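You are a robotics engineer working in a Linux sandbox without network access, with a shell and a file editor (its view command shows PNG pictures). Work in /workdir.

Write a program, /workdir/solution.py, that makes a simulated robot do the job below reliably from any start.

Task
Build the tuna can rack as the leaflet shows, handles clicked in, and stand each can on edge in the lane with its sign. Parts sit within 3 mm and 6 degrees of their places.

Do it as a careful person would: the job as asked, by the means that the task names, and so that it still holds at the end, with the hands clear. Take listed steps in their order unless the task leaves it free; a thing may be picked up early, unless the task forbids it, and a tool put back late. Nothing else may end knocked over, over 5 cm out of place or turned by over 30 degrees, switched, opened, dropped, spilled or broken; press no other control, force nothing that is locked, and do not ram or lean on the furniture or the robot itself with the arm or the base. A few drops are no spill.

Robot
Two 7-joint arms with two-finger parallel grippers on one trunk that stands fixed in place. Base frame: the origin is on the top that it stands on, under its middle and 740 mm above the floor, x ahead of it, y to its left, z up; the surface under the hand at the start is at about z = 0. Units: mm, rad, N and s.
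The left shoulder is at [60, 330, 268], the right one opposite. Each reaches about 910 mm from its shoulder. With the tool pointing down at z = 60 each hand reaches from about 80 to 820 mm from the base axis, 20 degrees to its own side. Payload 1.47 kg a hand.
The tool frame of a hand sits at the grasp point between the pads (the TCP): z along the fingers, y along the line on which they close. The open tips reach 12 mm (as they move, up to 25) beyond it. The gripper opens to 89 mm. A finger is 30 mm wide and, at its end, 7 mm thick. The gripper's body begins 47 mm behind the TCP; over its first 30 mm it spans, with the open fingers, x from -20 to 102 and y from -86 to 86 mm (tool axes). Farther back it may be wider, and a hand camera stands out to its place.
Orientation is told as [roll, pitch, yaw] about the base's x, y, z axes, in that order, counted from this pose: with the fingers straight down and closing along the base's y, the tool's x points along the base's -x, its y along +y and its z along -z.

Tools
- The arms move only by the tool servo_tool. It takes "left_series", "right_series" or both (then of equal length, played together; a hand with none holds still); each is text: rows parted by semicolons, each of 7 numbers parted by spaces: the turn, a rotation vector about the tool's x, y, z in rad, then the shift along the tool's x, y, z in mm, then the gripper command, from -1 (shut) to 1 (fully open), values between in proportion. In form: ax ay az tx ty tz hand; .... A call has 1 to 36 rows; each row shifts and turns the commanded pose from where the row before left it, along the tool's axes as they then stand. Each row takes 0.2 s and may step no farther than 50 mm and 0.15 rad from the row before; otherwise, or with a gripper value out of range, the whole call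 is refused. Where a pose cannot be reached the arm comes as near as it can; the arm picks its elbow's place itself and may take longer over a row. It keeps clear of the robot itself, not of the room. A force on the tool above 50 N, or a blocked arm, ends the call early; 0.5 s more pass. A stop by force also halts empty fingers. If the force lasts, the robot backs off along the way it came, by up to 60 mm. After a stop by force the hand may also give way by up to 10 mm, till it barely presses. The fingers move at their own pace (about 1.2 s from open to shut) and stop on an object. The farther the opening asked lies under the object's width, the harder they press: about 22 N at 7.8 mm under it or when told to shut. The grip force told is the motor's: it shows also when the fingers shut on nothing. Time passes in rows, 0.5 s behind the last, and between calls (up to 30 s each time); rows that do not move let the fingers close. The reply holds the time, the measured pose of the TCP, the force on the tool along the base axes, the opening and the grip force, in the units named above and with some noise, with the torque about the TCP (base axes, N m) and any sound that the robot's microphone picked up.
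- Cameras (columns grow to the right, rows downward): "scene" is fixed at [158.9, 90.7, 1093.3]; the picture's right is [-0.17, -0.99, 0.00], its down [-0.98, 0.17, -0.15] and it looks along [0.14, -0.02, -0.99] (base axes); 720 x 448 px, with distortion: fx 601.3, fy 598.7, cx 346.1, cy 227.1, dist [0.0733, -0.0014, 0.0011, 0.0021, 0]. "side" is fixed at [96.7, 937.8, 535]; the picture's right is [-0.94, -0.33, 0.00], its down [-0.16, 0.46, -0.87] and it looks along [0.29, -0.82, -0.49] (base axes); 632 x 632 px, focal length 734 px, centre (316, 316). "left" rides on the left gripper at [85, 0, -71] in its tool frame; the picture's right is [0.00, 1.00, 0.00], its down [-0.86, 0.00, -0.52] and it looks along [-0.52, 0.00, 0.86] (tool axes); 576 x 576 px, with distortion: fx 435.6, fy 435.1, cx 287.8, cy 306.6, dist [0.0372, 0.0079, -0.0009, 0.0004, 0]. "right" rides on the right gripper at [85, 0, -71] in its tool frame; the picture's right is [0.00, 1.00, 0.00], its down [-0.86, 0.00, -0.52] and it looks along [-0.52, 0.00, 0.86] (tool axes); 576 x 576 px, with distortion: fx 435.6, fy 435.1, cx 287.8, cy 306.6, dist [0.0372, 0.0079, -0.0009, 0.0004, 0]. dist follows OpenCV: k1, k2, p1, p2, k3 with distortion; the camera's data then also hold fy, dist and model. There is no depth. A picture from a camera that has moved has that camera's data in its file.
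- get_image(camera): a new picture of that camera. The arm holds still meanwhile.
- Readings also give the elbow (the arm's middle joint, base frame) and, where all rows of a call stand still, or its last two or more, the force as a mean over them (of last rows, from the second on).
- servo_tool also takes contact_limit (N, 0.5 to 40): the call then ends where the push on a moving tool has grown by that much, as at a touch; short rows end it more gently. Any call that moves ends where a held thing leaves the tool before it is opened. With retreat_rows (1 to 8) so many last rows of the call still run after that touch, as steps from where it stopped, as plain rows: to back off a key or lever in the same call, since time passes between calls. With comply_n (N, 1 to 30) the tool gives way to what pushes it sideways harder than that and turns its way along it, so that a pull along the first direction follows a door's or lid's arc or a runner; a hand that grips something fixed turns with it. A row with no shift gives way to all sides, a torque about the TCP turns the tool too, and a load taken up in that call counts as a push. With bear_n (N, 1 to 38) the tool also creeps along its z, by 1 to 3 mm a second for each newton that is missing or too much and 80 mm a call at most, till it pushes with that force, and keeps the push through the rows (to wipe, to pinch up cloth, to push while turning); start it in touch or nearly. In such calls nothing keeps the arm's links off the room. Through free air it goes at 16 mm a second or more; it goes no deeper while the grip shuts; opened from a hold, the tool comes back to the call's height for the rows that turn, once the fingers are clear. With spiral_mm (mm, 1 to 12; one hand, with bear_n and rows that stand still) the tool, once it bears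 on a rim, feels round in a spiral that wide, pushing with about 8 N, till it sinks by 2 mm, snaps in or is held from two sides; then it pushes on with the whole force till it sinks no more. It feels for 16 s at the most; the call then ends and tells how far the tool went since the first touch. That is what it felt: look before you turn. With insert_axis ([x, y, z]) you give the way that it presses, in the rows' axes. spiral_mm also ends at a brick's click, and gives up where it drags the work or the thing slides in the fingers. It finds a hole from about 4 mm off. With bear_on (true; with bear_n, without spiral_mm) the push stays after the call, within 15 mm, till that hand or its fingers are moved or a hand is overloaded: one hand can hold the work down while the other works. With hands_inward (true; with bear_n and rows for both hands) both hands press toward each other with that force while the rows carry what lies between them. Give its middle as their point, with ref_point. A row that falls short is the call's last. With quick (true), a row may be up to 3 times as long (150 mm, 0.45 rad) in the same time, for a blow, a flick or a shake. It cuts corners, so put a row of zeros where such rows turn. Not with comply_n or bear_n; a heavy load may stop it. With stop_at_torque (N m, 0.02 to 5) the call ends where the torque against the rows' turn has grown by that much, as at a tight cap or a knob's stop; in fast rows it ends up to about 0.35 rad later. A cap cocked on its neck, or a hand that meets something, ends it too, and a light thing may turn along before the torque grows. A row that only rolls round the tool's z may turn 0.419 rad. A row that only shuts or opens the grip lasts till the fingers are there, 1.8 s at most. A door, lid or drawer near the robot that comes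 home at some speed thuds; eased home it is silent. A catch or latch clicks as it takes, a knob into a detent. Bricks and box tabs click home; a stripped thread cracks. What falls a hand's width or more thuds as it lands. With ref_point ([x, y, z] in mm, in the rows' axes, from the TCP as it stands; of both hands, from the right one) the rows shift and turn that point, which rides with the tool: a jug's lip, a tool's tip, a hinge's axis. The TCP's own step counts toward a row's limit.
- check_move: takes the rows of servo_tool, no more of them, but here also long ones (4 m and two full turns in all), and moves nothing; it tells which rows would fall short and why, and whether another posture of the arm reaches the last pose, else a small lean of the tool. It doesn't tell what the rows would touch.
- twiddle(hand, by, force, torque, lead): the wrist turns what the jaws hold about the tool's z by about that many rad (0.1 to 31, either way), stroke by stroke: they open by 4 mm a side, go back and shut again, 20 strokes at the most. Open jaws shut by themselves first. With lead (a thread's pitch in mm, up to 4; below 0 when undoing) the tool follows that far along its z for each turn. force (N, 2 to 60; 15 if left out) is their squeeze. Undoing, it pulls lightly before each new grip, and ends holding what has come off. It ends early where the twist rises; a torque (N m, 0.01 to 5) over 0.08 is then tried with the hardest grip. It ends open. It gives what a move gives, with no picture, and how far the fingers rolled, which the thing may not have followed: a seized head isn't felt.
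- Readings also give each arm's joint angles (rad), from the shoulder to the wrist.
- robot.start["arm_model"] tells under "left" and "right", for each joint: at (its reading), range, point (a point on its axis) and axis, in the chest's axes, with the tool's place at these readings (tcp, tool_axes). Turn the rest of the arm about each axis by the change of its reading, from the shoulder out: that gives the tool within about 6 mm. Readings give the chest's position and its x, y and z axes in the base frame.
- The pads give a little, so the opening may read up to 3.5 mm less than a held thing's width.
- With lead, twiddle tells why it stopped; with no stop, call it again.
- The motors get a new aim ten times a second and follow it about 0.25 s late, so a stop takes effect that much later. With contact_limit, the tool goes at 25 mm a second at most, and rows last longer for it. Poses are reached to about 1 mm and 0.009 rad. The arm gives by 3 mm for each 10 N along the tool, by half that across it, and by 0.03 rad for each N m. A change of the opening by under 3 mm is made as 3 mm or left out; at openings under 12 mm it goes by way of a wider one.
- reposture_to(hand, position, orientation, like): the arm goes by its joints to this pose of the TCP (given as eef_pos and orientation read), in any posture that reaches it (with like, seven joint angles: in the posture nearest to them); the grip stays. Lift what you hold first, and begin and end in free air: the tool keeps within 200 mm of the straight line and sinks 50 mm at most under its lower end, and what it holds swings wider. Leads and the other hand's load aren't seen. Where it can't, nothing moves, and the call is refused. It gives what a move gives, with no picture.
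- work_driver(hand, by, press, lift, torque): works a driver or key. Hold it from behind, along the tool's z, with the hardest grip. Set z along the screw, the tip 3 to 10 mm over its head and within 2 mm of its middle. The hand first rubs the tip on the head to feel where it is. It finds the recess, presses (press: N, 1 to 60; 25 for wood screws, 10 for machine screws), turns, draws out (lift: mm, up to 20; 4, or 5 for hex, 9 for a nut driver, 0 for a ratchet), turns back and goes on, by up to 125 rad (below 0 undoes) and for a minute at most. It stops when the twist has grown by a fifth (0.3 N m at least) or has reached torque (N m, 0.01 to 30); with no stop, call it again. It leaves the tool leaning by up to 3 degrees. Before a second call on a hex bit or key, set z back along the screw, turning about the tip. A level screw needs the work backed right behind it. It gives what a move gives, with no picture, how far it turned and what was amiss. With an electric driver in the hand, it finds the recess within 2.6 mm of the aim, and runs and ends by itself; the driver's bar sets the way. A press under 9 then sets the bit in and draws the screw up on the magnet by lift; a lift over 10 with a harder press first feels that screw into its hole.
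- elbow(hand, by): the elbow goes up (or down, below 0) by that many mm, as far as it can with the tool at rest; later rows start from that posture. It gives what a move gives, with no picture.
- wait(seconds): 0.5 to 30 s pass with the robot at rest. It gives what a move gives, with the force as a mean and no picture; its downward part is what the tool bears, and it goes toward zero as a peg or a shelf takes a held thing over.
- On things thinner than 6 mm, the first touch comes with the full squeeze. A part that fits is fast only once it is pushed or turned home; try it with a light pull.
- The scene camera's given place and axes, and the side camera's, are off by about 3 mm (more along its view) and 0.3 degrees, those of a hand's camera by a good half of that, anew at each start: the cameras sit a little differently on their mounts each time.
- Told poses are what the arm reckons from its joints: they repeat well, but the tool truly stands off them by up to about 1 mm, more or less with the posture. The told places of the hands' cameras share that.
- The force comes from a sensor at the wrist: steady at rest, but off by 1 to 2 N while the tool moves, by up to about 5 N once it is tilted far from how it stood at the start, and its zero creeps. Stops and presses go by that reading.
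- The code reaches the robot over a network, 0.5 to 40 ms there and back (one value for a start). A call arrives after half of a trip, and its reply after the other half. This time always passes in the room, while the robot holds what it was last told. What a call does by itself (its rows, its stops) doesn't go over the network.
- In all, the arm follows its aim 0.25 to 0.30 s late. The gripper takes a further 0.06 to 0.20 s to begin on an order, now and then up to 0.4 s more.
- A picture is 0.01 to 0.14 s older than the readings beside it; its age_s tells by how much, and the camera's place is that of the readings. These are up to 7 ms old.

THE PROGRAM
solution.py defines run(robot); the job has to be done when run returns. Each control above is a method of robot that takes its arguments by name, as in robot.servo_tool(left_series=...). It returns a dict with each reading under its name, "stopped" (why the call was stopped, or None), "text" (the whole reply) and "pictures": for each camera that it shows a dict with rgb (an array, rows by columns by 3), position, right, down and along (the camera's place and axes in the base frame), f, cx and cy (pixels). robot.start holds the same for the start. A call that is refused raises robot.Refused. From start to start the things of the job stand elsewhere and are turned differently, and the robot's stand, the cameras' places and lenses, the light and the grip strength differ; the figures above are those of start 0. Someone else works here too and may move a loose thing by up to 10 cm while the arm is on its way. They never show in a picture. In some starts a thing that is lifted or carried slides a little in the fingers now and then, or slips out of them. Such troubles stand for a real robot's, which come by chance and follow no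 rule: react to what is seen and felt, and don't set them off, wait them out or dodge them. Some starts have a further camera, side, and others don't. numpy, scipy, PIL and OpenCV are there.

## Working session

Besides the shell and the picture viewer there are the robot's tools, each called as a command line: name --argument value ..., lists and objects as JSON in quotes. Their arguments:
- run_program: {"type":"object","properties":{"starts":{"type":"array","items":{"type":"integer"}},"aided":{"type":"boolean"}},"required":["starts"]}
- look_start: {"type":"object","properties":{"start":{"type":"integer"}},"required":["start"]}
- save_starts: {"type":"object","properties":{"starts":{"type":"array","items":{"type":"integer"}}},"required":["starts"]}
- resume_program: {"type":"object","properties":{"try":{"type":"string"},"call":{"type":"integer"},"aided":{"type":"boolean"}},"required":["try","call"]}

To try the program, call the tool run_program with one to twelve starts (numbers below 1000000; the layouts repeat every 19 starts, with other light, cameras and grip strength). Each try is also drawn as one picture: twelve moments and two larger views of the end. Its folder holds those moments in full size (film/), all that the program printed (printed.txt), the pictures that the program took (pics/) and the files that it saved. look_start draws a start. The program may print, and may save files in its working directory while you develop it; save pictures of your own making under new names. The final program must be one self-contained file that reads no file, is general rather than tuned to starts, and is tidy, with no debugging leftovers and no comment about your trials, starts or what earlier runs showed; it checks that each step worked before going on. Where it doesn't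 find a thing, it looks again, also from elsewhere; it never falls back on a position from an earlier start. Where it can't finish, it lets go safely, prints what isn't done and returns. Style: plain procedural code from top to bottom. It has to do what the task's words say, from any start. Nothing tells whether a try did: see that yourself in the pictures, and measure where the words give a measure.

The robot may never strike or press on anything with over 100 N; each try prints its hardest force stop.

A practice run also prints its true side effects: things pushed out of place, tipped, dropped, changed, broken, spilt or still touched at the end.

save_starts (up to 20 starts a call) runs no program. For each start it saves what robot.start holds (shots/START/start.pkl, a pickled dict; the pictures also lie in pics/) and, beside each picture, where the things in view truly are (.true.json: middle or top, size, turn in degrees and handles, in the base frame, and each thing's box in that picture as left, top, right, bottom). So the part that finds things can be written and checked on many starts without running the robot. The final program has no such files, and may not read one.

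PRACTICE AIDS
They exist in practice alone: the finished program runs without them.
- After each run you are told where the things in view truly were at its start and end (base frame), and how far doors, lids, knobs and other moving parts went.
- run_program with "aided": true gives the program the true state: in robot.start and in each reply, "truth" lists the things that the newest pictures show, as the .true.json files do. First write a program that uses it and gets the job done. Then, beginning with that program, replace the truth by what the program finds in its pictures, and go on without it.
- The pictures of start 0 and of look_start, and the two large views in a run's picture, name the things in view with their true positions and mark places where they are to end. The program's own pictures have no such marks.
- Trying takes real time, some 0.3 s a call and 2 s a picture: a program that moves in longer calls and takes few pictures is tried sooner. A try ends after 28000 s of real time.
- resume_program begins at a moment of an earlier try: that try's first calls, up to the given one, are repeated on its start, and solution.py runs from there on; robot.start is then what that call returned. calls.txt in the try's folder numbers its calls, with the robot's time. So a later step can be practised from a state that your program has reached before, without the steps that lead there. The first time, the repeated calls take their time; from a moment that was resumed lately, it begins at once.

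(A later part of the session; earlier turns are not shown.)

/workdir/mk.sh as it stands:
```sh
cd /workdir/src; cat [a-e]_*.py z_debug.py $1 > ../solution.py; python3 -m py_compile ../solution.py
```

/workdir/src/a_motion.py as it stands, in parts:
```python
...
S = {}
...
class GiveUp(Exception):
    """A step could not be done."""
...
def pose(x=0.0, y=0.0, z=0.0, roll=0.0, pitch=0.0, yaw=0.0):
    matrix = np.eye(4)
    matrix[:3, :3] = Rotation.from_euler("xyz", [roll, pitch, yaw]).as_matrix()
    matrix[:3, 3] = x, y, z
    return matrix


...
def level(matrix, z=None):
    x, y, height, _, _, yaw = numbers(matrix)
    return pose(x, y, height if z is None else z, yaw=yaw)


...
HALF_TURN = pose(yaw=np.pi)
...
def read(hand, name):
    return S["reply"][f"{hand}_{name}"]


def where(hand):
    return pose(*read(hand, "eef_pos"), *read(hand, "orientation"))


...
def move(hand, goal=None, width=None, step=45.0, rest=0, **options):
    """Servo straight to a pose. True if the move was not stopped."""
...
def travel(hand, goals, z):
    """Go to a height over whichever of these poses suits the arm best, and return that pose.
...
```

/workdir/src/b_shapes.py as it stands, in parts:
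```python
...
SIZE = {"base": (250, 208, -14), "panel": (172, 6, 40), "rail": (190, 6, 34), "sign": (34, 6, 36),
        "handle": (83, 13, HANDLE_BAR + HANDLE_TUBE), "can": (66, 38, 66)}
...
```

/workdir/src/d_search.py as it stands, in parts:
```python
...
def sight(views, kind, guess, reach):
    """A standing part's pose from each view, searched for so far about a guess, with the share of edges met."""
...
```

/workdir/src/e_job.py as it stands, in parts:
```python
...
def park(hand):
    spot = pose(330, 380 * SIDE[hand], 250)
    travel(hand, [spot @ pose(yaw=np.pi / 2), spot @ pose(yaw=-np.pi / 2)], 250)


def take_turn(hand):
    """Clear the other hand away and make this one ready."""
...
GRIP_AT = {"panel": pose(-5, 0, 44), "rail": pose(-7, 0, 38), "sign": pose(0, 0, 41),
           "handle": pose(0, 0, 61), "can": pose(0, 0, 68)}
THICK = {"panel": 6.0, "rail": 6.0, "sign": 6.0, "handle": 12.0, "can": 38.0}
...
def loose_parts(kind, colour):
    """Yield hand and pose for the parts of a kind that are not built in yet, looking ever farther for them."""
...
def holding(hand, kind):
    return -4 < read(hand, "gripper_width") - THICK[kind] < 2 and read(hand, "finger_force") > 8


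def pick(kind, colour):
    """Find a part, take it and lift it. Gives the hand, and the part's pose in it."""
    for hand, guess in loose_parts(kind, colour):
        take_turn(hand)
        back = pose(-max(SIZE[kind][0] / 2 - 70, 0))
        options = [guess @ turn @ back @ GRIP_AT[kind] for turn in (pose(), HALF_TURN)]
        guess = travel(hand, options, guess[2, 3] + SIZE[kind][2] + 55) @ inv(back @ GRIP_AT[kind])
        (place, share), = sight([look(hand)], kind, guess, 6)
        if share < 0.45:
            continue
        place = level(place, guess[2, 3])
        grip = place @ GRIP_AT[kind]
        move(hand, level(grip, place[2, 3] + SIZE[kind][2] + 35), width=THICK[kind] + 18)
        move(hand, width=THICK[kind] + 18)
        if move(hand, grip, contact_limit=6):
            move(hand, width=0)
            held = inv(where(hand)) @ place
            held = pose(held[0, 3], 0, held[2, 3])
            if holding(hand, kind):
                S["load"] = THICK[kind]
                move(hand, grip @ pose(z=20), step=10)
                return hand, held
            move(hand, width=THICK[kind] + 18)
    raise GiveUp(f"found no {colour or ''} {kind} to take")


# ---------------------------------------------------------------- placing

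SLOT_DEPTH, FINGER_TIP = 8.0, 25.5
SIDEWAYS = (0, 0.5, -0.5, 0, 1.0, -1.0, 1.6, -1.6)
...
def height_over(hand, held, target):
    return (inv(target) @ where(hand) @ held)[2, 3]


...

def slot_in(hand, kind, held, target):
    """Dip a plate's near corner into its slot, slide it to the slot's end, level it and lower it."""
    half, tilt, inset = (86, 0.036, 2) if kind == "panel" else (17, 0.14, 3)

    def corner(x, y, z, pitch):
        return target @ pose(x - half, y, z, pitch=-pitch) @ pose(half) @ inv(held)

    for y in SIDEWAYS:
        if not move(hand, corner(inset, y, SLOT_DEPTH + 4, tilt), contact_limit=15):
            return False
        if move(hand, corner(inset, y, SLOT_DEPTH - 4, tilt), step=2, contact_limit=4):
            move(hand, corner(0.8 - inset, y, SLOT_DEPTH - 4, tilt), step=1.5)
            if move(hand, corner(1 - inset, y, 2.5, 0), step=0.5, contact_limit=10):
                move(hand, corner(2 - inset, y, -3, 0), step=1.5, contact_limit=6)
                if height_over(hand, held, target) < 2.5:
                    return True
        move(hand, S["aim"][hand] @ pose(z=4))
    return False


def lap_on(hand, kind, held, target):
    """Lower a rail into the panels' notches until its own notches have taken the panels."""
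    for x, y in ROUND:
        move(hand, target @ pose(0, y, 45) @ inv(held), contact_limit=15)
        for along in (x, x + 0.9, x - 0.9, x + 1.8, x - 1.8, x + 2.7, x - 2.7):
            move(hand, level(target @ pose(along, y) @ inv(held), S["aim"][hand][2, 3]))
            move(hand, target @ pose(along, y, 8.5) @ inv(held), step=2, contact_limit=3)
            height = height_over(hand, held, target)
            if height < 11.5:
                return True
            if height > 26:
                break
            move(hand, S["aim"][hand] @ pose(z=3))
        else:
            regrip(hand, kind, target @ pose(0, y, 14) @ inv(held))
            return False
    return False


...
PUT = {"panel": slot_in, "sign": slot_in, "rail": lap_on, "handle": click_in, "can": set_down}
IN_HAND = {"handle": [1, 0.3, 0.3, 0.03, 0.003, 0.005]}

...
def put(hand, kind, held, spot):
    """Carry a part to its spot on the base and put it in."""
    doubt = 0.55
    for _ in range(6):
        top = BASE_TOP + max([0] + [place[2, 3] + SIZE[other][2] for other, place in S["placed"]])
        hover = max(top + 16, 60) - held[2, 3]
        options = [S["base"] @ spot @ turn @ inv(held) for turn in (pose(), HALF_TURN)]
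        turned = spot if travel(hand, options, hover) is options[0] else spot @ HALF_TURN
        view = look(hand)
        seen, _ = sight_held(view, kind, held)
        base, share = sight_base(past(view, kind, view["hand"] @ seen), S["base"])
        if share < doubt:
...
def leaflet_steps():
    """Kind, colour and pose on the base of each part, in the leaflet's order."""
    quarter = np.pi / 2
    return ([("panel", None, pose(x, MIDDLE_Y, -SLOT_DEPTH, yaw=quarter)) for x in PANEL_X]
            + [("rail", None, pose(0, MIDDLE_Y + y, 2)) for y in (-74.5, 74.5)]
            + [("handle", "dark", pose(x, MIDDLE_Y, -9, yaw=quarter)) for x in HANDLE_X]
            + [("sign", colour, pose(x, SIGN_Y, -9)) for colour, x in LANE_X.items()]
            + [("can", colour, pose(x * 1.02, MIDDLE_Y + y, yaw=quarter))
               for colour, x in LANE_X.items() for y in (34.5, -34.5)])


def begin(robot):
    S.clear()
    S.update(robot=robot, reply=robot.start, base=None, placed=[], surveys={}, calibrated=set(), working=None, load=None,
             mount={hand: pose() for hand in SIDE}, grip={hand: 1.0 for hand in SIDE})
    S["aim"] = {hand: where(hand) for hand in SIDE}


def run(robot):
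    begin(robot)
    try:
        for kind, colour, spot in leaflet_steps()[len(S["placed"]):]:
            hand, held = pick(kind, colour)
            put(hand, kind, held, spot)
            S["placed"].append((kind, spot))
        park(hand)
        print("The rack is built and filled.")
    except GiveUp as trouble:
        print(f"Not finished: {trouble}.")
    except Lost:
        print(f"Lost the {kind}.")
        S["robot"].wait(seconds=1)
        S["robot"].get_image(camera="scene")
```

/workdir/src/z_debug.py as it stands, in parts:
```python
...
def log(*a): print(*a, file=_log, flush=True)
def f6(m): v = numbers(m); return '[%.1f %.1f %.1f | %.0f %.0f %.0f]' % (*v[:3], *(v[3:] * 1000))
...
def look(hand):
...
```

View /workdir/runs/018_start20/film.png

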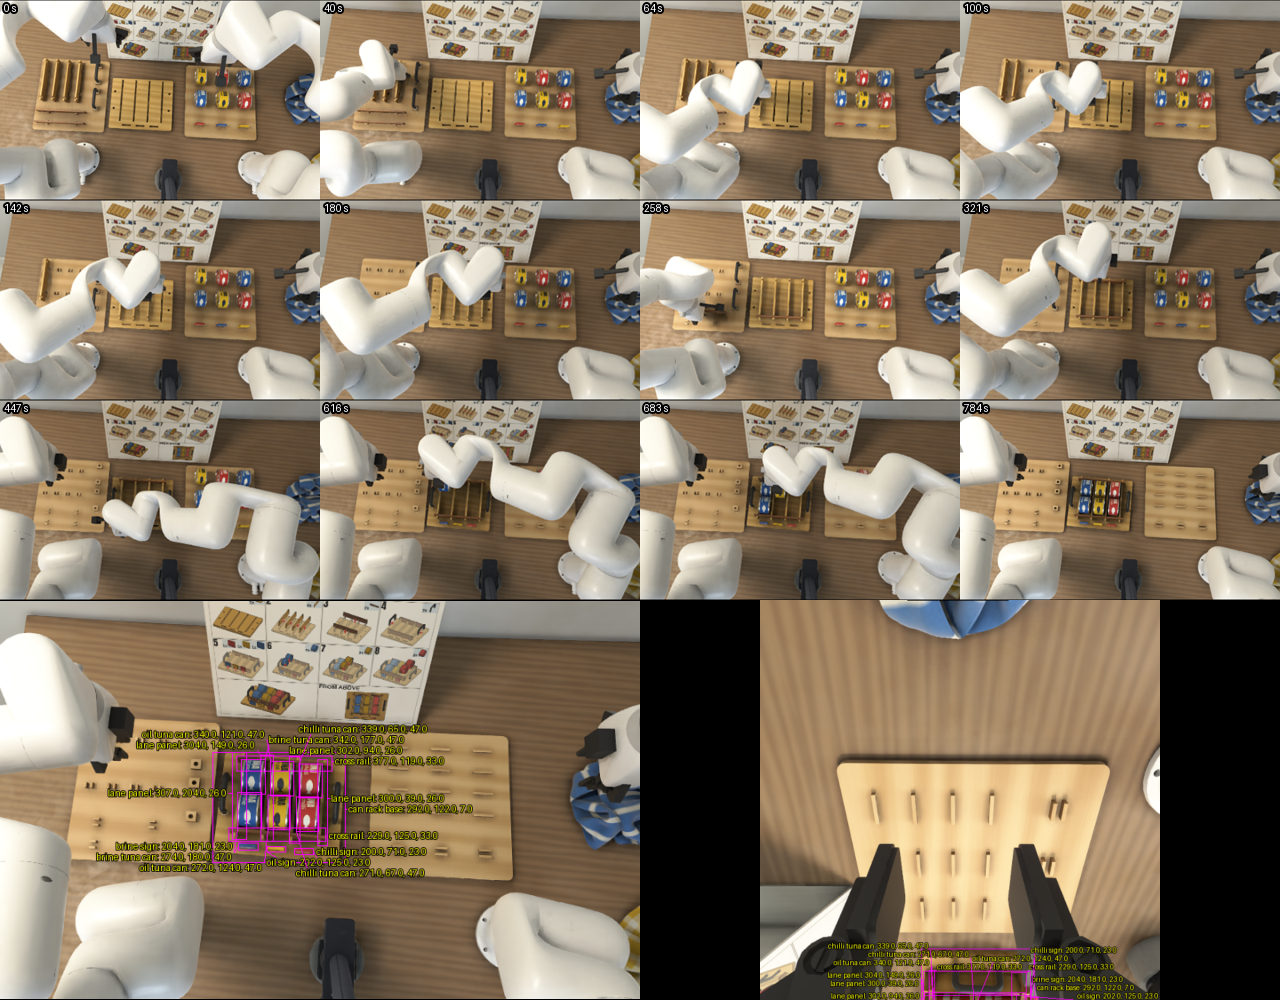

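```bash
cd /workdir; python3 - <<'E'
import re
s=open('src/e_job.py').read()
a=s.index('def pick(kind, colour):'); b=s.index('# ---------------------------------------------------------------- placing')
s=s[:a]+'''def take(hand, kind, guess):
    """Look at a standing part from close by, grip it and lift it. Gives its pose in the hand, or None."""
    back = pose(-max(SIZE[kind][0] / 2 - 70, 0))
    options = [guess @ turn @ back @ GRIP_AT[kind] for turn in (pose(), HALF_TURN)]
    guess = travel(hand, options, guess[2, 3] + SIZE[kind][2] + 55) @ inv(back @ GRIP_AT[kind])
    (place, share), = sight([look(hand)], kind, guess, 6)
    if share < 0.45:
        return None
    place = level(place, guess[2, 3])
    grip = place @ GRIP_AT[kind]
    move(hand, level(grip, place[2, 3] + SIZE[kind][2] + 35), width=THICK[kind] + 18)
    move(hand, width=THICK[kind] + 18)
    if move(hand, grip, contact_limit=6):
        move(hand, width=0)
        held = inv(where(hand)) @ place
        if holding(hand, kind):
            S["load"] = THICK[kind]
            move(hand, grip @ pose(z=20), step=10)
            return pose(held[0, 3], 0, held[2, 3])
        move(hand, width=THICK[kind] + 18)
    return None


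def pick(kind, colour):
    """Find a part and take it. Gives the hand, and the part's pose in it."""
    for hand, guess in loose_parts(kind, colour):
        take_turn(hand)
        held = take(hand, kind, guess)
        if held is not None:
            return hand, held
    raise GiveUp(f"found no {colour or ''} {kind} to take")


'''+s[b:]
a=s.index('def slot_in('); b=s.index('def lap_on(')
s=s[:a]+'''def slot_in(hand, kind, held, target):
    """Dip a plate's near corner into its slot, slide it to the slot's end, level it and lower it."""
    half, rim = SIZE[kind][0] / 2, -(inv(S["base"]) @ target)[2, 3]

    def corner(x, y, z, lift=5.8):
        return target @ pose(x - half, y, z, pitch=-lift / (2 * half)) @ pose(half) @ inv(held)

    for y in SIDEWAYS:
        if not move(hand, corner(3.5, y, rim + 4), contact_limit=15):
            return False
        if move(hand, corner(3.5, y, rim - 3.5), step=2, contact_limit=4):
            move(hand, corner(-2.5, y, rim - 3.5), step=1, contact_limit=2.5)
            x = (inv(target) @ S["aim"][hand] @ held @ pose(-half))[0, 3] + half
            if move(hand, corner(x, y, 2.5, 0), step=0.5, contact_limit=10):
                move(hand, corner(x + 0.6, y, -3, 0), step=1.5, contact_limit=6)
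                if height_over(hand, held, target) < 2.5:
                    return True
        move(hand, S["aim"][hand] @ pose(z=4))
    return False


'''+s[b:]
s=s.replace('SLOT_DEPTH, FINGER_TIP = 8.0, 25.5','FINGER_TIP = 25.5').replace('-SLOT_DEPTH, yaw','-8, yaw')
s=s.replace('''IN_HAND = {"handle": [1, 0.3, 0.3, 0.03, 0.003, 0.005]}''','''IN_HAND = {"handle": [1, 0.3, 0.3, 0.03, 0.003, 0.005], "rail": [0.1, 0.5, 0.1, 0.002, 0.001, 0.004]}''')
s=s.replace('''    doubt = 0.55
''','''    doubt = 0.38 if kind == "can" else 0.5
''')
a=s.index('def run(robot):')
s=s[:a]+'''def build_in(kind, colour, spot):
    """Fetch one part and put it in, starting over if it slips out of the fingers."""
    for _ in range(5):
        try:
            hand, held = pick(kind, colour)
            put(hand, kind, held, spot)
            S["placed"].append((kind, spot))
            return
        except Lost:
            hand = S["working"]
            lost_debug(hand)
            move(hand, width=THICK[kind] + 18)
            S["surveys"].clear()
    raise GiveUp(f"the {kind} keeps slipping")


def run(robot):
    begin(robot)
    try:
        for kind, colour, spot in leaflet_steps()[len(S["placed"]):]:
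            build_in(kind, colour, spot)
        park(S["working"])
        print("The rack is built and filled.")
    except GiveUp as trouble:
        print(f"Not finished: {trouble}.")
'''
open('src/e_job.py','w').write(s)
d=open('src/z_debug.py').read()
d+='''
def lost_debug(hand):
    r = S['reply']; log('LOST', f6(where(hand)), r['text'][:1500].replace('\\n', ' | ')); D['target'] = None
    print('lost', D['tag'], 't', r['time_s'], f6(where(hand)), 'call', D['calls'])
    r = S['robot'].get_image(camera=hand)
    for t in r.get('truth') or []:
        if norm(np.array(t['centre'][:2]) - where(hand)[:2, 3]) < 150: log('   ', t['name'], t['centre'], t['yaw'], t['tilt'])
'''
open('src/z_debug.py','w').write(d)
E
sh mk.sh
```

```text
(no output)
```

run_program --starts '[29,48,38,40,41,43,44,46,47,49,50,53]' --aided true

```text
start 29: the program ran to its end; ended at 711 s after 531 calls; force stops 0; side effects: none; picture: runs/019_start29/film.png
truly, at the start (base frame, mm): can rack base middle [257.0, 49.0, 7.0], turned 160.0 degrees; lane panel middle [370.0, 460.0, 30.0], turned -1.0 degrees; lane panel middle [370.0, 415.0, 30.0], turned -1.0 degrees; lane panel middle [369.0, 370.0, 30.0], turned -1.0 degrees; lane panel middle [369.0, 325.0, 30.0], turned -1.0 degrees; cross rail middle [244.0, 381.0, 27.0], turned -91.0 degrees; cross rail middle [199.0, 382.0, 27.0], turned -91.0 degrees; brine sign middle [215.0, -250.0, 28.0], turned -90.0 degrees; brine tuna can middle [406.0, -335.0, 43.0], turned -180.0 degrees; brine tuna can middle [316.0, -165.0, 43.0], turned -180.0 degrees; oil sign middle [215.0, -335.0, 28.0], turned -90.0 degrees; oil tuna can middle [406.0, -165.0, 43.0], turned -180.0 degrees; oil tuna can middle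 [316.0, -250.0, 43.0], turned -180.0 degrees; chilli sign middle [215.0, -165.0, 28.0], turned -90.0 degrees; chilli tuna can middle [406.0, -250.0, 43.0], turned -180.0 degrees; chilli tuna can middle [316.0, -335.0, 43.0], turned -180.0 degrees
truly, at the end (base frame, mm): can rack base middle [257.0, 48.0, 7.0], turned 160.0 degrees; lane panel middle [176.0, 65.0, 26.0], turned -110.0 degrees; lane panel middle [279.0, 27.0, 26.0], turned -110.0 degrees; lane panel middle [331.0, 9.0, 26.0], turned -110.0 degrees; lane panel middle [227.0, 46.0, 26.0], turned -110.0 degrees; cross rail middle [228.0, -33.0, 33.0], turned -20.0 degrees; cross rail middle [278.0, 106.0, 33.0], turned 160.0 degrees; brine sign middle [339.0, 114.0, 23.0], turned -20.0 degrees; brine tuna can middle [318.0, 53.0, 47.0], turned -110.0 degrees; brine tuna can middle [296.0, -9.0, 47.0], turned -110.0 degrees; oil sign middle [287.0, 133.0, 23.0], turned 160.0 degrees; oil tuna can middle [265.0, 71.0, 47.0], turned -110.0 degrees; oil tuna can middle [242.0, 7.0, 47.0], turned -110.0 degrees; chilli sign middle [235.0, 151.0, 23.0], turned -20.0 degrees; chilli tuna can middle [190.0, 27.0, 47.0], turned -110.0 degrees; chilli tuna can middle [213.0, 91.0, 47.0], turned -110.0 degrees
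The rack is built and filled.

start 48: the program ran to its end; ended at 429 s after 349 calls; force stops 0; side effects: cr rail0 is still touched; picture: runs/019_start48/film.png
truly, at the start (base frame, mm): can rack base middle [257.0, 49.0, 7.0], turned 160.0 degrees; lane panel middle [370.0, 460.0, 30.0], turned -1.0 degrees; lane panel middle [370.0, 415.0, 30.0], turned -1.0 degrees; lane panel middle [369.0, 370.0, 30.0], turned -1.0 degrees; lane panel middle [369.0, 325.0, 30.0], turned -1.0 degrees; cross rail middle [244.0, 381.0, 27.0], turned -91.0 degrees; cross rail middle [199.0, 382.0, 27.0], turned -91.0 degrees; brine sign middle [215.0, -250.0, 28.0], turned -90.0 degrees; brine tuna can middle [406.0, -335.0, 43.0], turned -180.0 degrees; brine tuna can middle [316.0, -165.0, 43.0], turned -180.0 degrees; oil sign middle [215.0, -335.0, 28.0], turned -90.0 degrees; oil tuna can middle [406.0, -165.0, 43.0], turned -180.0 degrees; oil tuna can middle [316.0, -250.0, 43.0], turned -180.0 degrees; chilli sign middle [215.0, -165.0, 28.0], turned -90.0 degrees; chilli tuna can middle [406.0, -250.0, 43.0], turned -180.0 degrees; chilli tuna can middle [316.0, -335.0, 43.0], turned -180.0 degrees
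truly, at the end (base frame, mm): can rack base middle [256.0, 45.0, 7.0], turned 160.0 degrees; lane panel middle [226.0, 44.0, 26.0], turned -110.0 degrees; lane panel middle [278.0, 25.0, 26.0], turned -110.0 degrees; lane panel middle [330.0, 7.0, 26.0], turned -110.0 degrees; lane panel middle [174.0, 62.0, 26.0], turned -110.0 degrees; cross rail middle [296.0, 97.0, 47.0], turned -20.0 degrees; cross rail middle [148.0, 385.0, 3.0], turned -93.0 degrees; brine sign middle [215.0, -250.0, 28.0], turned -90.0 degrees; brine tuna can middle [406.0, -335.0, 43.0], turned -180.0 degrees; brine tuna can middle [316.0, -165.0, 43.0], turned -180.0 degrees; oil sign middle [215.0, -335.0, 28.0], turned -90.0 degrees; oil tuna can middle [406.0, -165.0, 43.0], turned -180.0 degrees; oil tuna can middle [316.0, -250.0, 43.0], turned -180.0 degrees; chilli sign middle [215.0, -165.0, 28.0], turned -90.0 degrees; chilli tuna can middle [406.0, -250.0, 43.0], turned -180.0 degrees; chilli tuna can middle [316.0, -335.0, 43.0], turned -180.0 degrees
lost put rail t 204.1 [200.5 387.9 199.6 | 2 4 -1585] call 136
Not finished: the rail does not go in.

start 38: the program ran to its end; ended at 436 s after 352 calls; force stops 0; side effects: cr rail0 is still touched; picture: runs/019_start38/film.png
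truly, at the start (base frame, mm): can rack base middle [302.0, 104.0, 7.0], turned -19.0 degrees; lane panel middle [415.0, 510.0, 30.0], turned 0.0 degrees; lane panel middle [415.0, 465.0, 30.0], turned 0.0 degrees; lane panel middle [415.0, 420.0, 30.0], turned 0.0 degrees; lane panel middle [415.0, 375.0, 30.0], turned 0.0 degrees; cross rail middle [290.0, 430.0, 27.0], turned -90.0 degrees; cross rail middle [245.0, 430.0, 27.0], turned -90.0 degrees; brine sign middle [265.0, -200.0, 28.0], turned -90.0 degrees; brine tuna can middle [456.0, -285.0, 43.0], turned 180.0 degrees; brine tuna can middle [366.0, -115.0, 43.0], turned -180.0 degrees; oil sign middle [265.0, -285.0, 28.0], turned -90.0 degrees; oil tuna can middle [456.0, -115.0, 43.0], turned 180.0 degrees; oil tuna can middle [366.0, -200.0, 43.0], turned -180.0 degrees; chilli sign middle [265.0, -115.0, 28.0], turned -90.0 degrees; chilli tuna can middle [456.0, -200.0, 43.0], turned 180.0 degrees; chilli tuna can middle [366.0, -285.0, 43.0], turned -180.0 degrees
truly, at the end (base frame, mm): can rack base middle [302.0, 103.0, 7.0], turned -19.0 degrees; lane panel middle [384.0, 88.0, 26.0], turned -109.0 degrees; lane panel middle [332.0, 105.0, 26.0], turned -109.0 degrees; lane panel middle [280.0, 123.0, 26.0], turned -109.0 degrees; lane panel middle [228.0, 141.0, 26.0], turned -109.0 degrees; cross rail middle [347.0, 179.0, 47.0], turned 161.0 degrees; cross rail middle [282.0, 45.0, 33.0], turned 161.0 degrees; brine sign middle [265.0, -200.0, 28.0], turned -90.0 degrees; brine tuna can middle [456.0, -285.0, 43.0], turned 180.0 degrees; brine tuna can middle [366.0, -115.0, 43.0], turned -180.0 degrees; oil sign middle [265.0, -285.0, 28.0], turned -90.0 degrees; oil tuna can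 middle [456.0, -115.0, 43.0], turned 180.0 degrees; oil tuna can middle [366.0, -200.0, 43.0], turned -180.0 degrees; chilli sign middle [265.0, -115.0, 28.0], turned -90.0 degrees; chilli tuna can middle [456.0, -200.0, 43.0], turned 180.0 degrees; chilli tuna can middle [366.0, -285.0, 43.0], turned -180.0 degrees
Not finished: the rail does not go in.

start 40: the program ran to its end; ended at 595 s after 494 calls; force stops 0; side effects: cr rail0 is still touched; picture: runs/019_start40/film.png
truly, at the start (base frame, mm): can rack base middle [246.0, 87.0, 7.0], turned -86.0 degrees; lane panel middle [365.0, 510.0, 30.0], turned 0.0 degrees; lane panel middle [365.0, 465.0, 30.0], turned 0.0 degrees; lane panel middle [365.0, 420.0, 30.0], turned 0.0 degrees; lane panel middle [365.0, 375.0, 30.0], turned 0.0 degrees; cross rail middle [240.0, 430.0, 27.0], turned -90.0 degrees; cross rail middle [195.0, 430.0, 27.0], turned -90.0 degrees; brine sign middle [215.0, -200.0, 28.0], turned -90.0 degrees; brine tuna can middle [406.0, -285.0, 43.0], turned -180.0 degrees; brine tuna can middle [316.0, -115.0, 43.0], turned -180.0 degrees; oil sign middle [215.0, -285.0, 28.0], turned -90.0 degrees; oil tuna can middle [406.0, -115.0, 43.0], turned -180.0 degrees; oil tuna can middle [316.0, -200.0, 43.0], turned -180.0 degrees; chilli sign middle [215.0, -115.0, 28.0], turned -90.0 degrees; chilli tuna can middle [406.0, -200.0, 43.0], turned -180.0 degrees; chilli tuna can middle [316.0, -285.0, 43.0], turned -180.0 degrees
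truly, at the end (base frame, mm): can rack base middle [247.0, 92.0, 7.0], turned -85.0 degrees; lane panel middle [265.0, 11.0, 26.0], turned -175.0 degrees; lane panel middle [260.0, 65.0, 26.0], turned 5.0 degrees; lane panel middle [251.0, 175.0, 26.0], turned 5.0 degrees; lane panel middle [256.0, 120.0, 26.0], turned 5.0 degrees; cross rail middle [331.0, 101.0, 61.0], turned 95.0 degrees; cross rail middle [184.0, 86.0, 33.0], turned 95.0 degrees; brine sign middle [215.0, -200.0, 28.0], turned -90.0 degrees; brine tuna can middle [406.0, -285.0, 43.0], turned -180.0 degrees; brine tuna can middle [316.0, -115.0, 43.0], turned -180.0 degrees; oil sign middle [215.0, -285.0, 28.0], turned -90.0 degrees; oil tuna can middle [406.0, -115.0, 43.0], turned -180.0 degrees; oil tuna can middle [316.0, -200.0, 43.0], turned -180.0 degrees; chilli sign middle [215.0, -115.0, 28.0], turned -90.0 degrees; chilli tuna can middle [406.0, -200.0, 43.0], turned -180.0 degrees; chilli tuna can middle [316.0, -285.0, 43.0], turned -180.0 degrees
Not finished: the rail does not go in.

start 41: the program ran to its end; ended at 652 s after 478 calls; force stops 0; side effects: none; picture: runs/019_start41/film.png
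truly, at the start (base frame, mm): can rack base middle [286.0, 47.0, 7.0], turned -86.0 degrees; lane panel middle [416.0, 458.0, 30.0], turned 2.0 degrees; lane panel middle [417.0, 413.0, 30.0], turned 2.0 degrees; lane panel middle [418.0, 368.0, 30.0], turned 2.0 degrees; lane panel middle [419.0, 323.0, 30.0], turned 2.0 degrees; cross rail middle [293.0, 374.0, 27.0], turned -88.0 degrees; cross rail middle [248.0, 373.0, 27.0], turned -88.0 degrees; brine sign middle [265.0, -250.0, 28.0], turned -90.0 degrees; brine tuna can middle [456.0, -335.0, 43.0], turned -180.0 degrees; brine tuna can middle [366.0, -165.0, 43.0], turned -180.0 degrees; oil sign middle [265.0, -335.0, 28.0], turned -90.0 degrees; oil tuna can middle [456.0, -165.0, 43.0], turned -180.0 degrees; oil tuna can middle [366.0, -250.0, 43.0], turned -180.0 degrees; chilli sign middle [265.0, -165.0, 28.0], turned -90.0 degrees; chilli tuna can middle [456.0, -250.0, 43.0], turned -180.0 degrees; chilli tuna can middle [366.0, -335.0, 43.0], turned -180.0 degrees
truly, at the end (base frame, mm): can rack base middle [290.0, 48.0, 7.0], turned -86.0 degrees; lane panel middle [308.0, -34.0, 26.0], turned 4.0 degrees; lane panel middle [304.0, 21.0, 26.0], turned 4.0 degrees; lane panel middle [296.0, 131.0, 26.0], turned 4.0 degrees; lane panel middle [300.0, 76.0, 26.0], turned 4.0 degrees; cross rail middle [228.0, 44.0, 33.0], turned -86.0 degrees; cross rail middle [376.0, 54.0, 33.0], turned 94.0 degrees; brine sign middle [197.0, 96.0, 23.0], turned 94.0 degrees; brine tuna can middle [266.0, 102.0, 47.0], turned -176.0 degrees; brine tuna can middle [334.0, 107.0, 47.0], turned -176.0 degrees; oil sign middle [200.0, 42.0, 23.0], turned 94.0 degrees; oil tuna can middle [270.0, 46.0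, 47.0], turned -176.0 degrees; oil tuna can middle [338.0, 51.0, 47.0], turned -176.0 degrees; chilli sign middle [204.0, -13.0, 23.0], turned -86.0 degrees; chilli tuna can middle [342.0, -4.0, 47.0], turned -176.0 degrees; chilli tuna can middle [275.0, -9.0, 47.0], turned -176.0 degrees
The rack is built and filled.

start 43: the program ran to its end; ended at 680 s after 505 calls; force stops 0; side effects: none; picture: runs/019_start43/film.png
truly, at the start (base frame, mm): can rack base middle [246.0, 101.0, 7.0], turned -89.0 degrees; lane panel middle [365.0, 510.0, 30.0], turned 0.0 degrees; lane panel middle [365.0, 465.0, 30.0], turned 0.0 degrees; lane panel middle [365.0, 420.0, 30.0], turned 0.0 degrees; lane panel middle [365.0, 375.0, 30.0], turned 0.0 degrees; cross rail middle [240.0, 430.0, 27.0], turned -90.0 degrees; cross rail middle [195.0, 430.0, 27.0], turned -90.0 degrees; brine sign middle [215.0, -200.0, 28.0], turned -90.0 degrees; brine tuna can middle [406.0, -285.0, 43.0], turned 180.0 degrees; brine tuna can middle [316.0, -115.0, 43.0], turned -180.0 degrees; oil sign middle [215.0, -285.0, 28.0], turned -90.0 degrees; oil tuna can middle [406.0, -115.0, 43.0], turned 180.0 degrees; oil tuna can middle [316.0, -200.0, 43.0], turned -180.0 degrees; chilli sign middle [215.0, -115.0, 28.0], turned -90.0 degrees; chilli tuna can middle [406.0, -200.0, 43.0], turned 180.0 degrees; chilli tuna can middle [316.0, -285.0, 43.0], turned -180.0 degrees
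truly, at the end (base frame, mm): can rack base middle [249.0, 102.0, 7.0], turned -89.0 degrees; lane panel middle [262.0, 75.0, 26.0], turned 1.0 degrees; lane panel middle [261.0, 130.0, 26.0], turned 1.0 degrees; lane panel middle [263.0, 20.0, 26.0], turned 1.0 degrees; lane panel middle [260.0, 185.0, 26.0], turned 1.0 degrees; cross rail middle [336.0, 104.0, 33.0], turned 91.0 degrees; cross rail middle [188.0, 100.0, 33.0], turned -89.0 degrees; brine sign middle [158.0, 155.0, 23.0], turned 91.0 degrees; brine tuna can middle [226.0, 158.0, 47.0], turned -179.0 degrees; brine tuna can middle [297.0, 160.0, 47.0], turned -179.0 degrees; oil sign middle [159.0, 100.0, 23.0], turned 91.0 degrees; oil tuna can middle [229.0, 102.0, 47.0], turned -178.0 degrees; oil tuna can middle [298.0, 104.0, 47.0], turned -179.0 degrees; chilli sign middle [160.0, 45.0, 23.0], turned -89.0 degrees; chilli tuna can middle [298.0, 48.0, 47.0], turned -179.0 degrees; chilli tuna can middle [230.0, 46.0, 47.0], turned -179.0 degrees
lost put panel t 42.0 [370.0 375.3 109.7 | -2 2 -3141] call 28
The rack is built and filled.

start 44: the program ran to its end; ended at 415 s after 290 calls; force stops 0; side effects: none; picture: runs/019_start44/film.png
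truly, at the start (base frame, mm): can rack base middle [312.0, 84.0, 7.0], turned -5.0 degrees; lane panel middle [365.0, 500.0, 30.0], turned -2.0 degrees; lane panel middle [364.0, 455.0, 30.0], turned -2.0 degrees; lane panel middle [362.0, 411.0, 30.0], turned -2.0 degrees; lane panel middle [361.0, 366.0, 30.0], turned -2.0 degrees; cross rail middle [238.0, 424.0, 27.0], turned -92.0 degrees; cross rail middle [193.0, 426.0, 27.0], turned -92.0 degrees; brine sign middle [217.0, -202.0, 28.0], turned -91.0 degrees; brine tuna can middle [407.0, -289.0, 43.0], turned 179.0 degrees; brine tuna can middle [319.0, -118.0, 43.0], turned 179.0 degrees; oil sign middle [216.0, -287.0, 28.0], turned -91.0 degrees; oil tuna can middle [409.0, -119.0, 43.0], turned 179.0 degrees; oil tuna can middle [318.0, -203.0, 43.0], turned 179.0 degrees; chilli sign middle [218.0, -117.0, 28.0], turned -91.0 degrees; chilli tuna can middle [408.0, -204.0, 43.0], turned 179.0 degrees; chilli tuna can middle [317.0, -288.0, 43.0], turned 179.0 degrees
truly, at the end (base frame, mm): can rack base middle [311.0, 79.0, 7.0], turned -5.0 degrees; lane panel middle [394.0, 84.0, 26.0], turned -95.0 degrees; lane panel middle [339.0, 89.0, 26.0], turned -95.0 degrees; lane panel middle [230.0, 98.0, 26.0], turned -95.0 degrees; lane panel middle [284.0, 93.0, 26.0], turned -95.0 degrees; cross rail middle [318.0, 165.0, 33.0], turned 175.0 degrees; cross rail middle [306.0, 17.0, 33.0], turned -5.0 degrees; brine sign middle [217.0, -202.0, 28.0], turned -91.0 degrees; brine tuna can middle [407.0, -289.0, 43.0], turned 179.0 degrees; brine tuna can middle [319.0, -118.0, 43.0], turned 179.0 degrees; oil sign middle [216.0, -287.0, 28.0], turned -91.0 degrees; oil tuna can middle [409.0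, -119.0, 43.0], turned 179.0 degrees; oil tuna can middle [318.0, -203.0, 43.0], turned 179.0 degrees; chilli sign middle [218.0, -117.0, 28.0], turned -91.0 degrees; chilli tuna can middle [408.0, -204.0, 43.0], turned 179.0 degrees; chilli tuna can middle [317.0, -288.0, 43.0], turned 179.0 degrees
Not finished: the right camera's views of the base do not agree.

start 46: the program ran to its end; ended at 267 s after 173 calls; force stops 0; side effects: none; picture: runs/019_start46/film.png
truly, at the start (base frame, mm): can rack base middle [342.0, 111.0, 7.0], turned -94.0 degrees; lane panel middle [415.0, 510.0, 30.0], turned 0.0 degrees; lane panel middle [415.0, 465.0, 30.0], turned 0.0 degrees; lane panel middle [415.0, 420.0, 30.0], turned 0.0 degrees; lane panel middle [415.0, 375.0, 30.0], turned 0.0 degrees; cross rail middle [290.0, 430.0, 27.0], turned -90.0 degrees; cross rail middle [245.0, 430.0, 27.0], turned -90.0 degrees; brine sign middle [265.0, -200.0, 28.0], turned -90.0 degrees; brine tuna can middle [456.0, -285.0, 43.0], turned 180.0 degrees; brine tuna can middle [366.0, -115.0, 43.0], turned -180.0 degrees; oil sign middle [265.0, -285.0, 28.0], turned -90.0 degrees; oil tuna can middle [456.0, -115.0, 43.0], turned 180.0 degrees; oil tuna can middle [366.0, -200.0, 43.0], turned -180.0 degrees; chilli sign middle [265.0, -115.0, 28.0], turned -90.0 degrees; chilli tuna can middle [456.0, -200.0, 43.0], turned 180.0 degrees; chilli tuna can middle [366.0, -285.0, 43.0], turned -180.0 degrees
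truly, at the end (base frame, mm): can rack base middle [348.0, 111.0, 7.0], turned -94.0 degrees; lane panel middle [361.0, 138.0, 26.0], turned -4.0 degrees; lane panel middle [358.0, 83.0, 26.0], turned -4.0 degrees; lane panel middle [366.0, 193.0, 26.0], turned -4.0 degrees; lane panel middle [423.0, 329.0, 19.0], turned -1.0 degrees; cross rail middle [290.0, 430.0, 27.0], turned -90.0 degrees; cross rail middle [245.0, 430.0, 27.0], turned -90.0 degrees; brine sign middle [265.0, -200.0, 28.0], turned -90.0 degrees; brine tuna can middle [456.0, -285.0, 43.0], turned 180.0 degrees; brine tuna can middle [366.0, -115.0, 43.0], turned -180.0 degrees; oil sign middle [265.0, -285.0, 28.0], turned -90.0 degrees; oil tuna can middle [456.0, -115.0, 43.0], turned 180.0 degrees; oil tuna can middle [366.0, -200.0, 43.0], turned -180.0 degrees; chilli sign middle [265.0, -115.0, 28.0], turned -90.0 degrees; chilli tuna can middle [456.0, -200.0, 43.0], turned 180.0 degrees; chilli tuna can middle [366.0, -285.0, 43.0], turned -180.0 degrees
lost put panel t 133.3 [413.5 197.2 170.2 | -5 -1 3079] call 93
Not finished: found no  panel to take.

start 47: the program ran to its end; ended at 668 s after 468 calls; force stops 0; side effects: none; picture: runs/019_start47/film.png
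truly, at the start (base frame, mm): can rack base middle [335.0, 152.0, 7.0], turned -90.0 degrees; lane panel middle [415.0, 560.0, 30.0], turned 0.0 degrees; lane panel middle [415.0, 515.0, 30.0], turned 0.0 degrees; lane panel middle [415.0, 470.0, 30.0], turned 0.0 degrees; lane panel middle [415.0, 425.0, 30.0], turned 0.0 degrees; cross rail middle [290.0, 480.0, 27.0], turned -90.0 degrees; cross rail middle [245.0, 480.0, 27.0], turned -90.0 degrees; brine sign middle [252.0, -135.0, 28.0], turned -94.0 degrees; brine tuna can middle [437.0, -231.0, 43.0], turned 176.0 degrees; brine tuna can middle [358.0, -56.0, 43.0], turned 176.0 degrees; oil sign middle [247.0, -219.0, 28.0], turned -94.0 degrees; oil tuna can middle [448.0, -61.0, 43.0], turned 176.0 degrees; oil tuna can middle [353.0, -141.0, 43.0], turned 176.0 degrees; chilli sign middle [257.0, -50.0, 28.0], turned -94.0 degrees; chilli tuna can middle [442.0, -146.0, 43.0], turned 176.0 degrees; chilli tuna can middle [347.0, -226.0, 43.0], turned 176.0 degrees
truly, at the end (base frame, mm): can rack base middle [337.0, 153.0, 7.0], turned -90.0 degrees; lane panel middle [349.0, 236.0, 26.0], turned -180.0 degrees; lane panel middle [350.0, 71.0, 26.0], turned 0.0 degrees; lane panel middle [349.0, 126.0, 26.0], turned 0.0 degrees; lane panel middle [349.0, 181.0, 26.0], turned 0.0 degrees; cross rail middle [423.0, 154.0, 33.0], turned -90.0 degrees; cross rail middle [276.0, 153.0, 33.0], turned 90.0 degrees; brine sign middle [247.0, 208.0, 23.0], turned -89.0 degrees; brine tuna can middle [386.0, 210.0, 47.0], turned -180.0 degrees; brine tuna can middle [314.0, 210.0, 47.0], turned 0.0 degrees; oil sign middle [247.0, 152.0, 23.0], turned 90.0 degrees; oil tuna can middle [314.0, 153.0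, 47.0], turned 0.0 degrees; oil tuna can middle [385.0, 154.0, 47.0], turned -180.0 degrees; chilli sign middle [247.0, 97.0, 23.0], turned -90.0 degrees; chilli tuna can middle [387.0, 98.0, 47.0], turned -180.0 degrees; chilli tuna can middle [318.0, 97.0, 47.0], turned -180.0 degrees
The rack is built and filled.

start 49: the program ran to its end; ended at 350 s after 244 calls; force stops 0; side effects: none; picture: runs/019_start49/film.png
truly, at the start (base frame, mm): can rack base middle [285.0, 100.0, 7.0], turned -90.0 degrees; lane panel middle [361.0, 496.0, 30.0], turned 1.0 degrees; lane panel middle [361.0, 451.0, 30.0], turned 1.0 degrees; lane panel middle [362.0, 406.0, 30.0], turned 1.0 degrees; lane panel middle [363.0, 361.0, 30.0], turned 1.0 degrees; cross rail middle [237.0, 414.0, 27.0], turned -89.0 degrees; cross rail middle [192.0, 413.0, 27.0], turned -89.0 degrees; brine sign middle [215.0, -201.0, 28.0], turned -88.0 degrees; brine tuna can middle [409.0, -280.0, 43.0], turned -178.0 degrees; brine tuna can middle [314.0, -113.0, 43.0], turned -178.0 degrees; oil sign middle [218.0, -286.0, 28.0], turned -88.0 degrees; oil tuna can middle [404.0, -110.0, 43.0], turned -178.0 degrees; oil tuna can middle [316.0, -197.0, 43.0], turned -178.0 degrees; chilli sign middle [213.0, -116.0, 28.0], turned -88.0 degrees; chilli tuna can middle [406.0, -195.0, 43.0], turned -178.0 degrees; chilli tuna can middle [319.0, -282.0, 43.0], turned -178.0 degrees
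truly, at the end (base frame, mm): can rack base middle [287.0, 100.0, 7.0], turned -90.0 degrees; lane panel middle [300.0, 18.0, 26.0], turned 0.0 degrees; lane panel middle [299.0, 128.0, 26.0], turned 0.0 degrees; lane panel middle [298.0, 183.0, 26.0], turned 0.0 degrees; lane panel middle [299.0, 73.0, 26.0], turned 0.0 degrees; cross rail middle [225.0, 100.0, 33.0], turned 90.0 degrees; cross rail middle [459.0, 258.0, 13.0], turned -123.0 degrees; brine sign middle [215.0, -201.0, 28.0], turned -88.0 degrees; brine tuna can middle [409.0, -280.0, 43.0], turned -178.0 degrees; brine tuna can middle [314.0, -113.0, 43.0], turned -178.0 degrees; oil sign middle [218.0, -286.0, 28.0], turned -88.0 degrees; oil tuna can middle [404.0, -110.0, 43.0], turned -178.0 degrees; oil tuna can middle [316.0, -197.0, 43.0], turned -178.0 degrees; chilli sign middle [213.0, -116.0, 28.0], turned -88.0 degrees; chilli tuna can middle [406.0, -195.0, 43.0], turned -178.0 degrees; chilli tuna can middle [319.0, -282.0, 43.0], turned -178.0 degrees
lost put rail t 212.1 [479.5 239.8 370.1 | -1065 -738 761] call 148
Not finished: found no  rail to take.

start 50: the program ran to its end; ended at 647 s after 457 calls; force stops 0; side effects: none; picture: runs/019_start50/film.png
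truly, at the start (base frame, mm): can rack base middle [295.0, 150.0, 7.0], turned -88.0 degrees; lane panel middle [365.0, 560.0, 30.0], turned 0.0 degrees; lane panel middle [365.0, 515.0, 30.0], turned 0.0 degrees; lane panel middle [365.0, 470.0, 30.0], turned 0.0 degrees; lane panel middle [365.0, 425.0, 30.0], turned 0.0 degrees; cross rail middle [240.0, 480.0, 27.0], turned -90.0 degrees; cross rail middle [195.0, 480.0, 27.0], turned -90.0 degrees; brine sign middle [215.0, -150.0, 28.0], turned -90.0 degrees; brine tuna can middle [406.0, -235.0, 43.0], turned 180.0 degrees; brine tuna can middle [316.0, -65.0, 43.0], turned -180.0 degrees; oil sign middle [215.0, -235.0, 28.0], turned -90.0 degrees; oil tuna can middle [406.0, -65.0, 43.0], turned 180.0 degrees; oil tuna can middle [316.0, -150.0, 43.0], turned -180.0 degrees; chilli sign middle [215.0, -65.0, 28.0], turned -90.0 degrees; chilli tuna can middle [406.0, -150.0, 43.0], turned 180.0 degrees; chilli tuna can middle [316.0, -235.0, 43.0], turned -180.0 degrees
truly, at the end (base frame, mm): can rack base middle [298.0, 152.0, 7.0], turned -89.0 degrees; lane panel middle [311.0, 124.0, 26.0], turned 1.0 degrees; lane panel middle [312.0, 69.0, 26.0], turned 1.0 degrees; lane panel middle [310.0, 179.0, 26.0], turned 1.0 degrees; lane panel middle [308.0, 234.0, 26.0], turned 1.0 degrees; cross rail middle [384.0, 153.0, 33.0], turned -89.0 degrees; cross rail middle [236.0, 150.0, 33.0], turned 91.0 degrees; brine sign middle [206.0, 204.0, 23.0], turned -89.0 degrees; brine tuna can middle [345.0, 210.0, 47.0], turned -179.0 degrees; brine tuna can middle [277.0, 208.0, 47.0], turned -179.0 degrees; oil sign middle [208.0, 149.0, 23.0], turned 91.0 degrees; oil tuna can middle [279.0, 152.0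, 47.0], turned -179.0 degrees; oil tuna can middle [346.0, 153.0, 47.0], turned -179.0 degrees; chilli sign middle [209.0, 95.0, 23.0], turned -89.0 degrees; chilli tuna can middle [280.0, 96.0, 47.0], turned -179.0 degrees; chilli tuna can middle [348.0, 98.0, 47.0], turned -179.0 degrees
The rack is built and filled.

start 53: the program ran to its end; ended at 643 s after 478 calls; force stops 0; side effects: none; picture: runs/019_start53/film.png
truly, at the start (base frame, mm): can rack base middle [289.0, 88.0, 7.0], turned -94.0 degrees; lane panel middle [356.0, 500.0, 30.0], turned 1.0 degrees; lane panel middle [357.0, 455.0, 30.0], turned 1.0 degrees; lane panel middle [357.0, 410.0, 30.0], turned 1.0 degrees; lane panel middle [358.0, 365.0, 30.0], turned 1.0 degrees; cross rail middle [232.0, 419.0, 27.0], turned -89.0 degrees; cross rail middle [187.0, 418.0, 27.0], turned -89.0 degrees; brine sign middle [211.0, -201.0, 28.0], turned -91.0 degrees; brine tuna can middle [401.0, -287.0, 43.0], turned 179.0 degrees; brine tuna can middle [313.0, -116.0, 43.0], turned 179.0 degrees; oil sign middle [210.0, -286.0, 28.0], turned -91.0 degrees; oil tuna can middle [403.0, -117.0, 43.0], turned 179.0 degrees; oil tuna can middle [312.0, -201.0, 43.0], turned 179.0 degrees; chilli sign middle [212.0, -116.0, 28.0], turned -91.0 degrees; chilli tuna can middle [402.0, -202.0, 43.0], turned 179.0 degrees; chilli tuna can middle [311.0, -286.0, 43.0], turned 179.0 degrees
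truly, at the end (base frame, mm): can rack base middle [293.0, 89.0, 7.0], turned -95.0 degrees; lane panel middle [298.0, 6.0, 26.0], turned -5.0 degrees; lane panel middle [303.0, 60.0, 26.0], turned -5.0 degrees; lane panel middle [313.0, 170.0, 26.0], turned -5.0 degrees; lane panel middle [308.0, 115.0, 26.0], turned -5.0 degrees; cross rail middle [379.0, 81.0, 33.0], turned 85.0 degrees; cross rail middle [232.0, 94.0, 33.0], turned 85.0 degrees; brine sign middle [209.0, 152.0, 23.0], turned 85.0 degrees; brine tuna can middle [278.0, 147.0, 47.0], turned 174.0 degrees; brine tuna can middle [347.0, 141.0, 47.0], turned 175.0 degrees; oil sign middle [204.0, 97.0, 23.0], turned 85.0 degrees; oil tuna can middle [275.0, 91.0, 47.0], turned 175.0 degrees; oil tuna can middle [342.0, 85.0, 47.0], turned 175.0 degrees; chilli sign middle [199.0, 42.0, 23.0], turned -95.0 degrees; chilli tuna can middle [269.0, 35.0, 47.0], turned 175.0 degrees; chilli tuna can middle [337.0, 29.0, 47.0], turned 175.0 degrees
The rack is built and filled.
```

```bash
cd /workdir; for s in 48 43 46 49; do echo "=== $s"; grep -n -B5 -A7 '^LOST' runs/019_start$s/log.txt | cut -c1-420 | sed -e 's/off \[[^]]*\]//' -e 's/| left_.*//'; done
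```

```text
=== 48
184-   t198.0 l [200.3 388.6 79.0 | -2 2 -1585]  F -0.1 -0.1 0.1 T 0.01 -0.01 0.01 w 23.9 0.0   
185-   t198.8 l [200.4 388.7 79.0 | 0 2 -1585]  F -0.1 -0.1 0.1 T 0.01 0.0 0.01 w 23.9 0.0   
186-   t200.6 l [199.9 389.1 47.7 | -2 2 -1585]  F -0.3 -0.3 0.2 T 0.04 -0.02 0.01 w 23.9 0.1 {'contact_limit': 6}  
187-   t202.0 l [200.3 389.1 47.6 | -4 2 -1583]  F -2.5 -0.3 0.1 T 0.04 0.04 0.04 w 6.1 21.8   
188-   t202.9 l [201.0 389.3 68.4 | 0 2 -1585]  F 0.0 -0.2 -0.1 T 0.02 0.01 -0.01 w 6.1 22.1   
189:LOST [200.5 387.9 199.6 | 2 4 -1585] time_s: 204.1 
190-    cross rail [245.0, 381.0, 27.0] -91.0 0
191-    cross rail [182.0, 385.0, 22.0] -91.0 109
192-   t205.3 l [200.7 388.0 199.4 | 0 2 -1585]  F -0.1 -0.2 0.0 T 0.02 -0.01 0.01 w 23.9 0.1   
193-STATE 4 after call 138
194-PICK 4 rail None
195-   t207.1 l [200.7 388.0 199.4 | 0 2 -1585]  F -0.3 -0.3 0.0 T 0.04 -0.03 0.02 w 88.9 0.1   
196-   t211.0 l rp [358.4 314.1 340.0 | 0 0 1859] [0.087, -0.607, -0.026, 2.262, -0.012, 1.489, -1.216]  w 88.9 
=== 43
39-   t36.3 l [370.0 375.8 85.0 | -2 2 -3141]  F 0.0 0.2 0.1 T -0.03 0.0 0.0 w 23.9 0.0   
40-   t37.1 l [370.1 375.7 85.1 | -2 1 3141]  F 0.2 0.1 0.1 T -0.02 0.02 0.0 w 23.9 0.0   
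41-   t38.9 l [369.6 375.4 53.9 | -2 0 3141]  F 0.0 0.3 0.0 T -0.04 0.02 0.0 w 23.9 0.1 {'contact_limit': 6}  
42-   t40.3 l [370.6 375.2 53.8 | -2 0 -3141]  F 0.0 0.1 -0.2 T -0.03 0.0 0.0 w 5.9 27.3   
43-   t41.2 l [370.0 375.3 74.7 | -2 0 -3141]  F -0.2 0.0 0.2 T 0.0 -0.02 0.0 w 6.5 0.1   
44:LOST [370.0 375.3 109.7 | -2 2 -3141] time_s: 42.0 
45-    lane panel [365.0, 510.0, 30.0] 0.0 0
46-    lane panel [365.0, 465.0, 30.0] 0.0 0
47-    lane panel [365.0, 420.0, 30.0] 0.0 0
48-    lane panel [364.0, 375.0, 30.0] 0.0 0
49-    cross rail [240.0, 430.0, 27.0] -90.0 0
50-   t43.2 l [370.2 375.4 109.8 | -2 3 -3141]  F 0.0 0.0 -0.3 T 0.0 0.0 0.0 w 23.9 0.0   
51-STATE 0 after call 30
=== 46
125-   t126.5 l [420.0 373.8 85.2 | 0 2 -3141]  F -0.1 -0.8 0.3 T 0.12 0.0 0.01 w 24.0 0.2   
126-   t128.3 l [419.7 373.6 54.2 | 0 2 -3141]  F -0.3 -0.4 0.2 T 0.06 -0.04 0.01 w 24.0 0.1 {'contact_limit': 6}  
127-   t129.7 l [419.7 373.8 54.0 | -2 2 3140]  F -0.3 0.7 0.4 T 0.06 -0.03 -0.02 w 6.0 27.3   
128-   t130.7 l [419.1 373.7 74.2 | 0 2 -3141]  F -0.3 -0.4 0.0 T 0.06 -0.04 0.01 w 6.0 27.1   
129-   t131.9 l [419.8 373.5 169.6 | 0 0 3141]  F -0.2 -0.5 -0.3 T 0.07 -0.01 0.01 w 6.0 27.5   
130:LOST [413.5 197.2 170.2 | -5 -1 3079] time_s: 133.3 
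131-    can rack base [347.0, 111.0, 7.0] -94.0 0
132-    lane panel [361.0, 138.0, 26.0] -4.0 0
133-    lane panel [365.0, 193.0, 26.0] -4.0 0
134-    lane panel [423.0, 329.0, 19.0] -1.0 72
135-   t134.5 l [417.0 206.3 170.3 | -11 0 3100]  F -0.4 -0.7 0.3 T 0.09 -0.05 0.01 w 24.0 0.0   
136-STATE 2 after call 95
137-PICK 2 panel None
=== 49
198-   t203.7 l [193.8 408.0 78.3 | 2 2 1592]  F 0.1 -0.1 -0.1 T 0.02 0.02 0.01 w 24.0 0.0   
199-   t205.5 l [193.5 408.1 47.9 | 4 4 1592]  F 0.1 0.0 0.0 T 0.01 0.02 0.01 w 24.0 0.0 {'contact_limit': 6}  
200-   t206.8 l [193.5 408.0 47.8 | -3 -2 1592]  F 0.2 -0.2 0.1 T 0.02 0.01 0.0 w 6.0 27.4   
201-   t207.7 l [193.7 408.5 68.4 | 0 0 1592]  F 0.3 0.2 -0.3 T 0.0 0.12 0.0 w 6.4 0.3   
202-   t208.9 l [193.4 408.1 199.7 | 0 0 1594]  F 0.3 0.0 -0.5 T 0.0 0.04 0.01 w 5.6 26.5   
203:LOST [479.5 239.8 370.1 | -1065 -738 761] time_s: 212.1 
204-    cross rail [447.0, 261.0, 27.0] -114.0 137
205-   t213.2 l [479.5 239.8 370.1 | -1065 -738 761]  F 0.2 -0.1 0.1 T 0.01 0.03 0.01 w 24.0 0.1   
206-STATE 4 after call 150
207-PICK 4 rail None
208-   t215.0 l [479.5 239.9 370.0 | -1065 -738 761]  F 0.2 -0.2 0.0 T 0.01 0.02 0.02 w 88.8 0.1   
209-   t219.6 l rp [358.4 314.1 340.0 | 0 0 1859] [0.073, -0.609, -0.012, 2.264, -0.01, 1.487, -1.216]  w 88.8 
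210-   t220.7 l [358.8 314.0 339.9 | 0 -3 1862]  F 0.0 -0.1 0.0 T 0.02 0.0 0.01 w 88.8 0.2   
```

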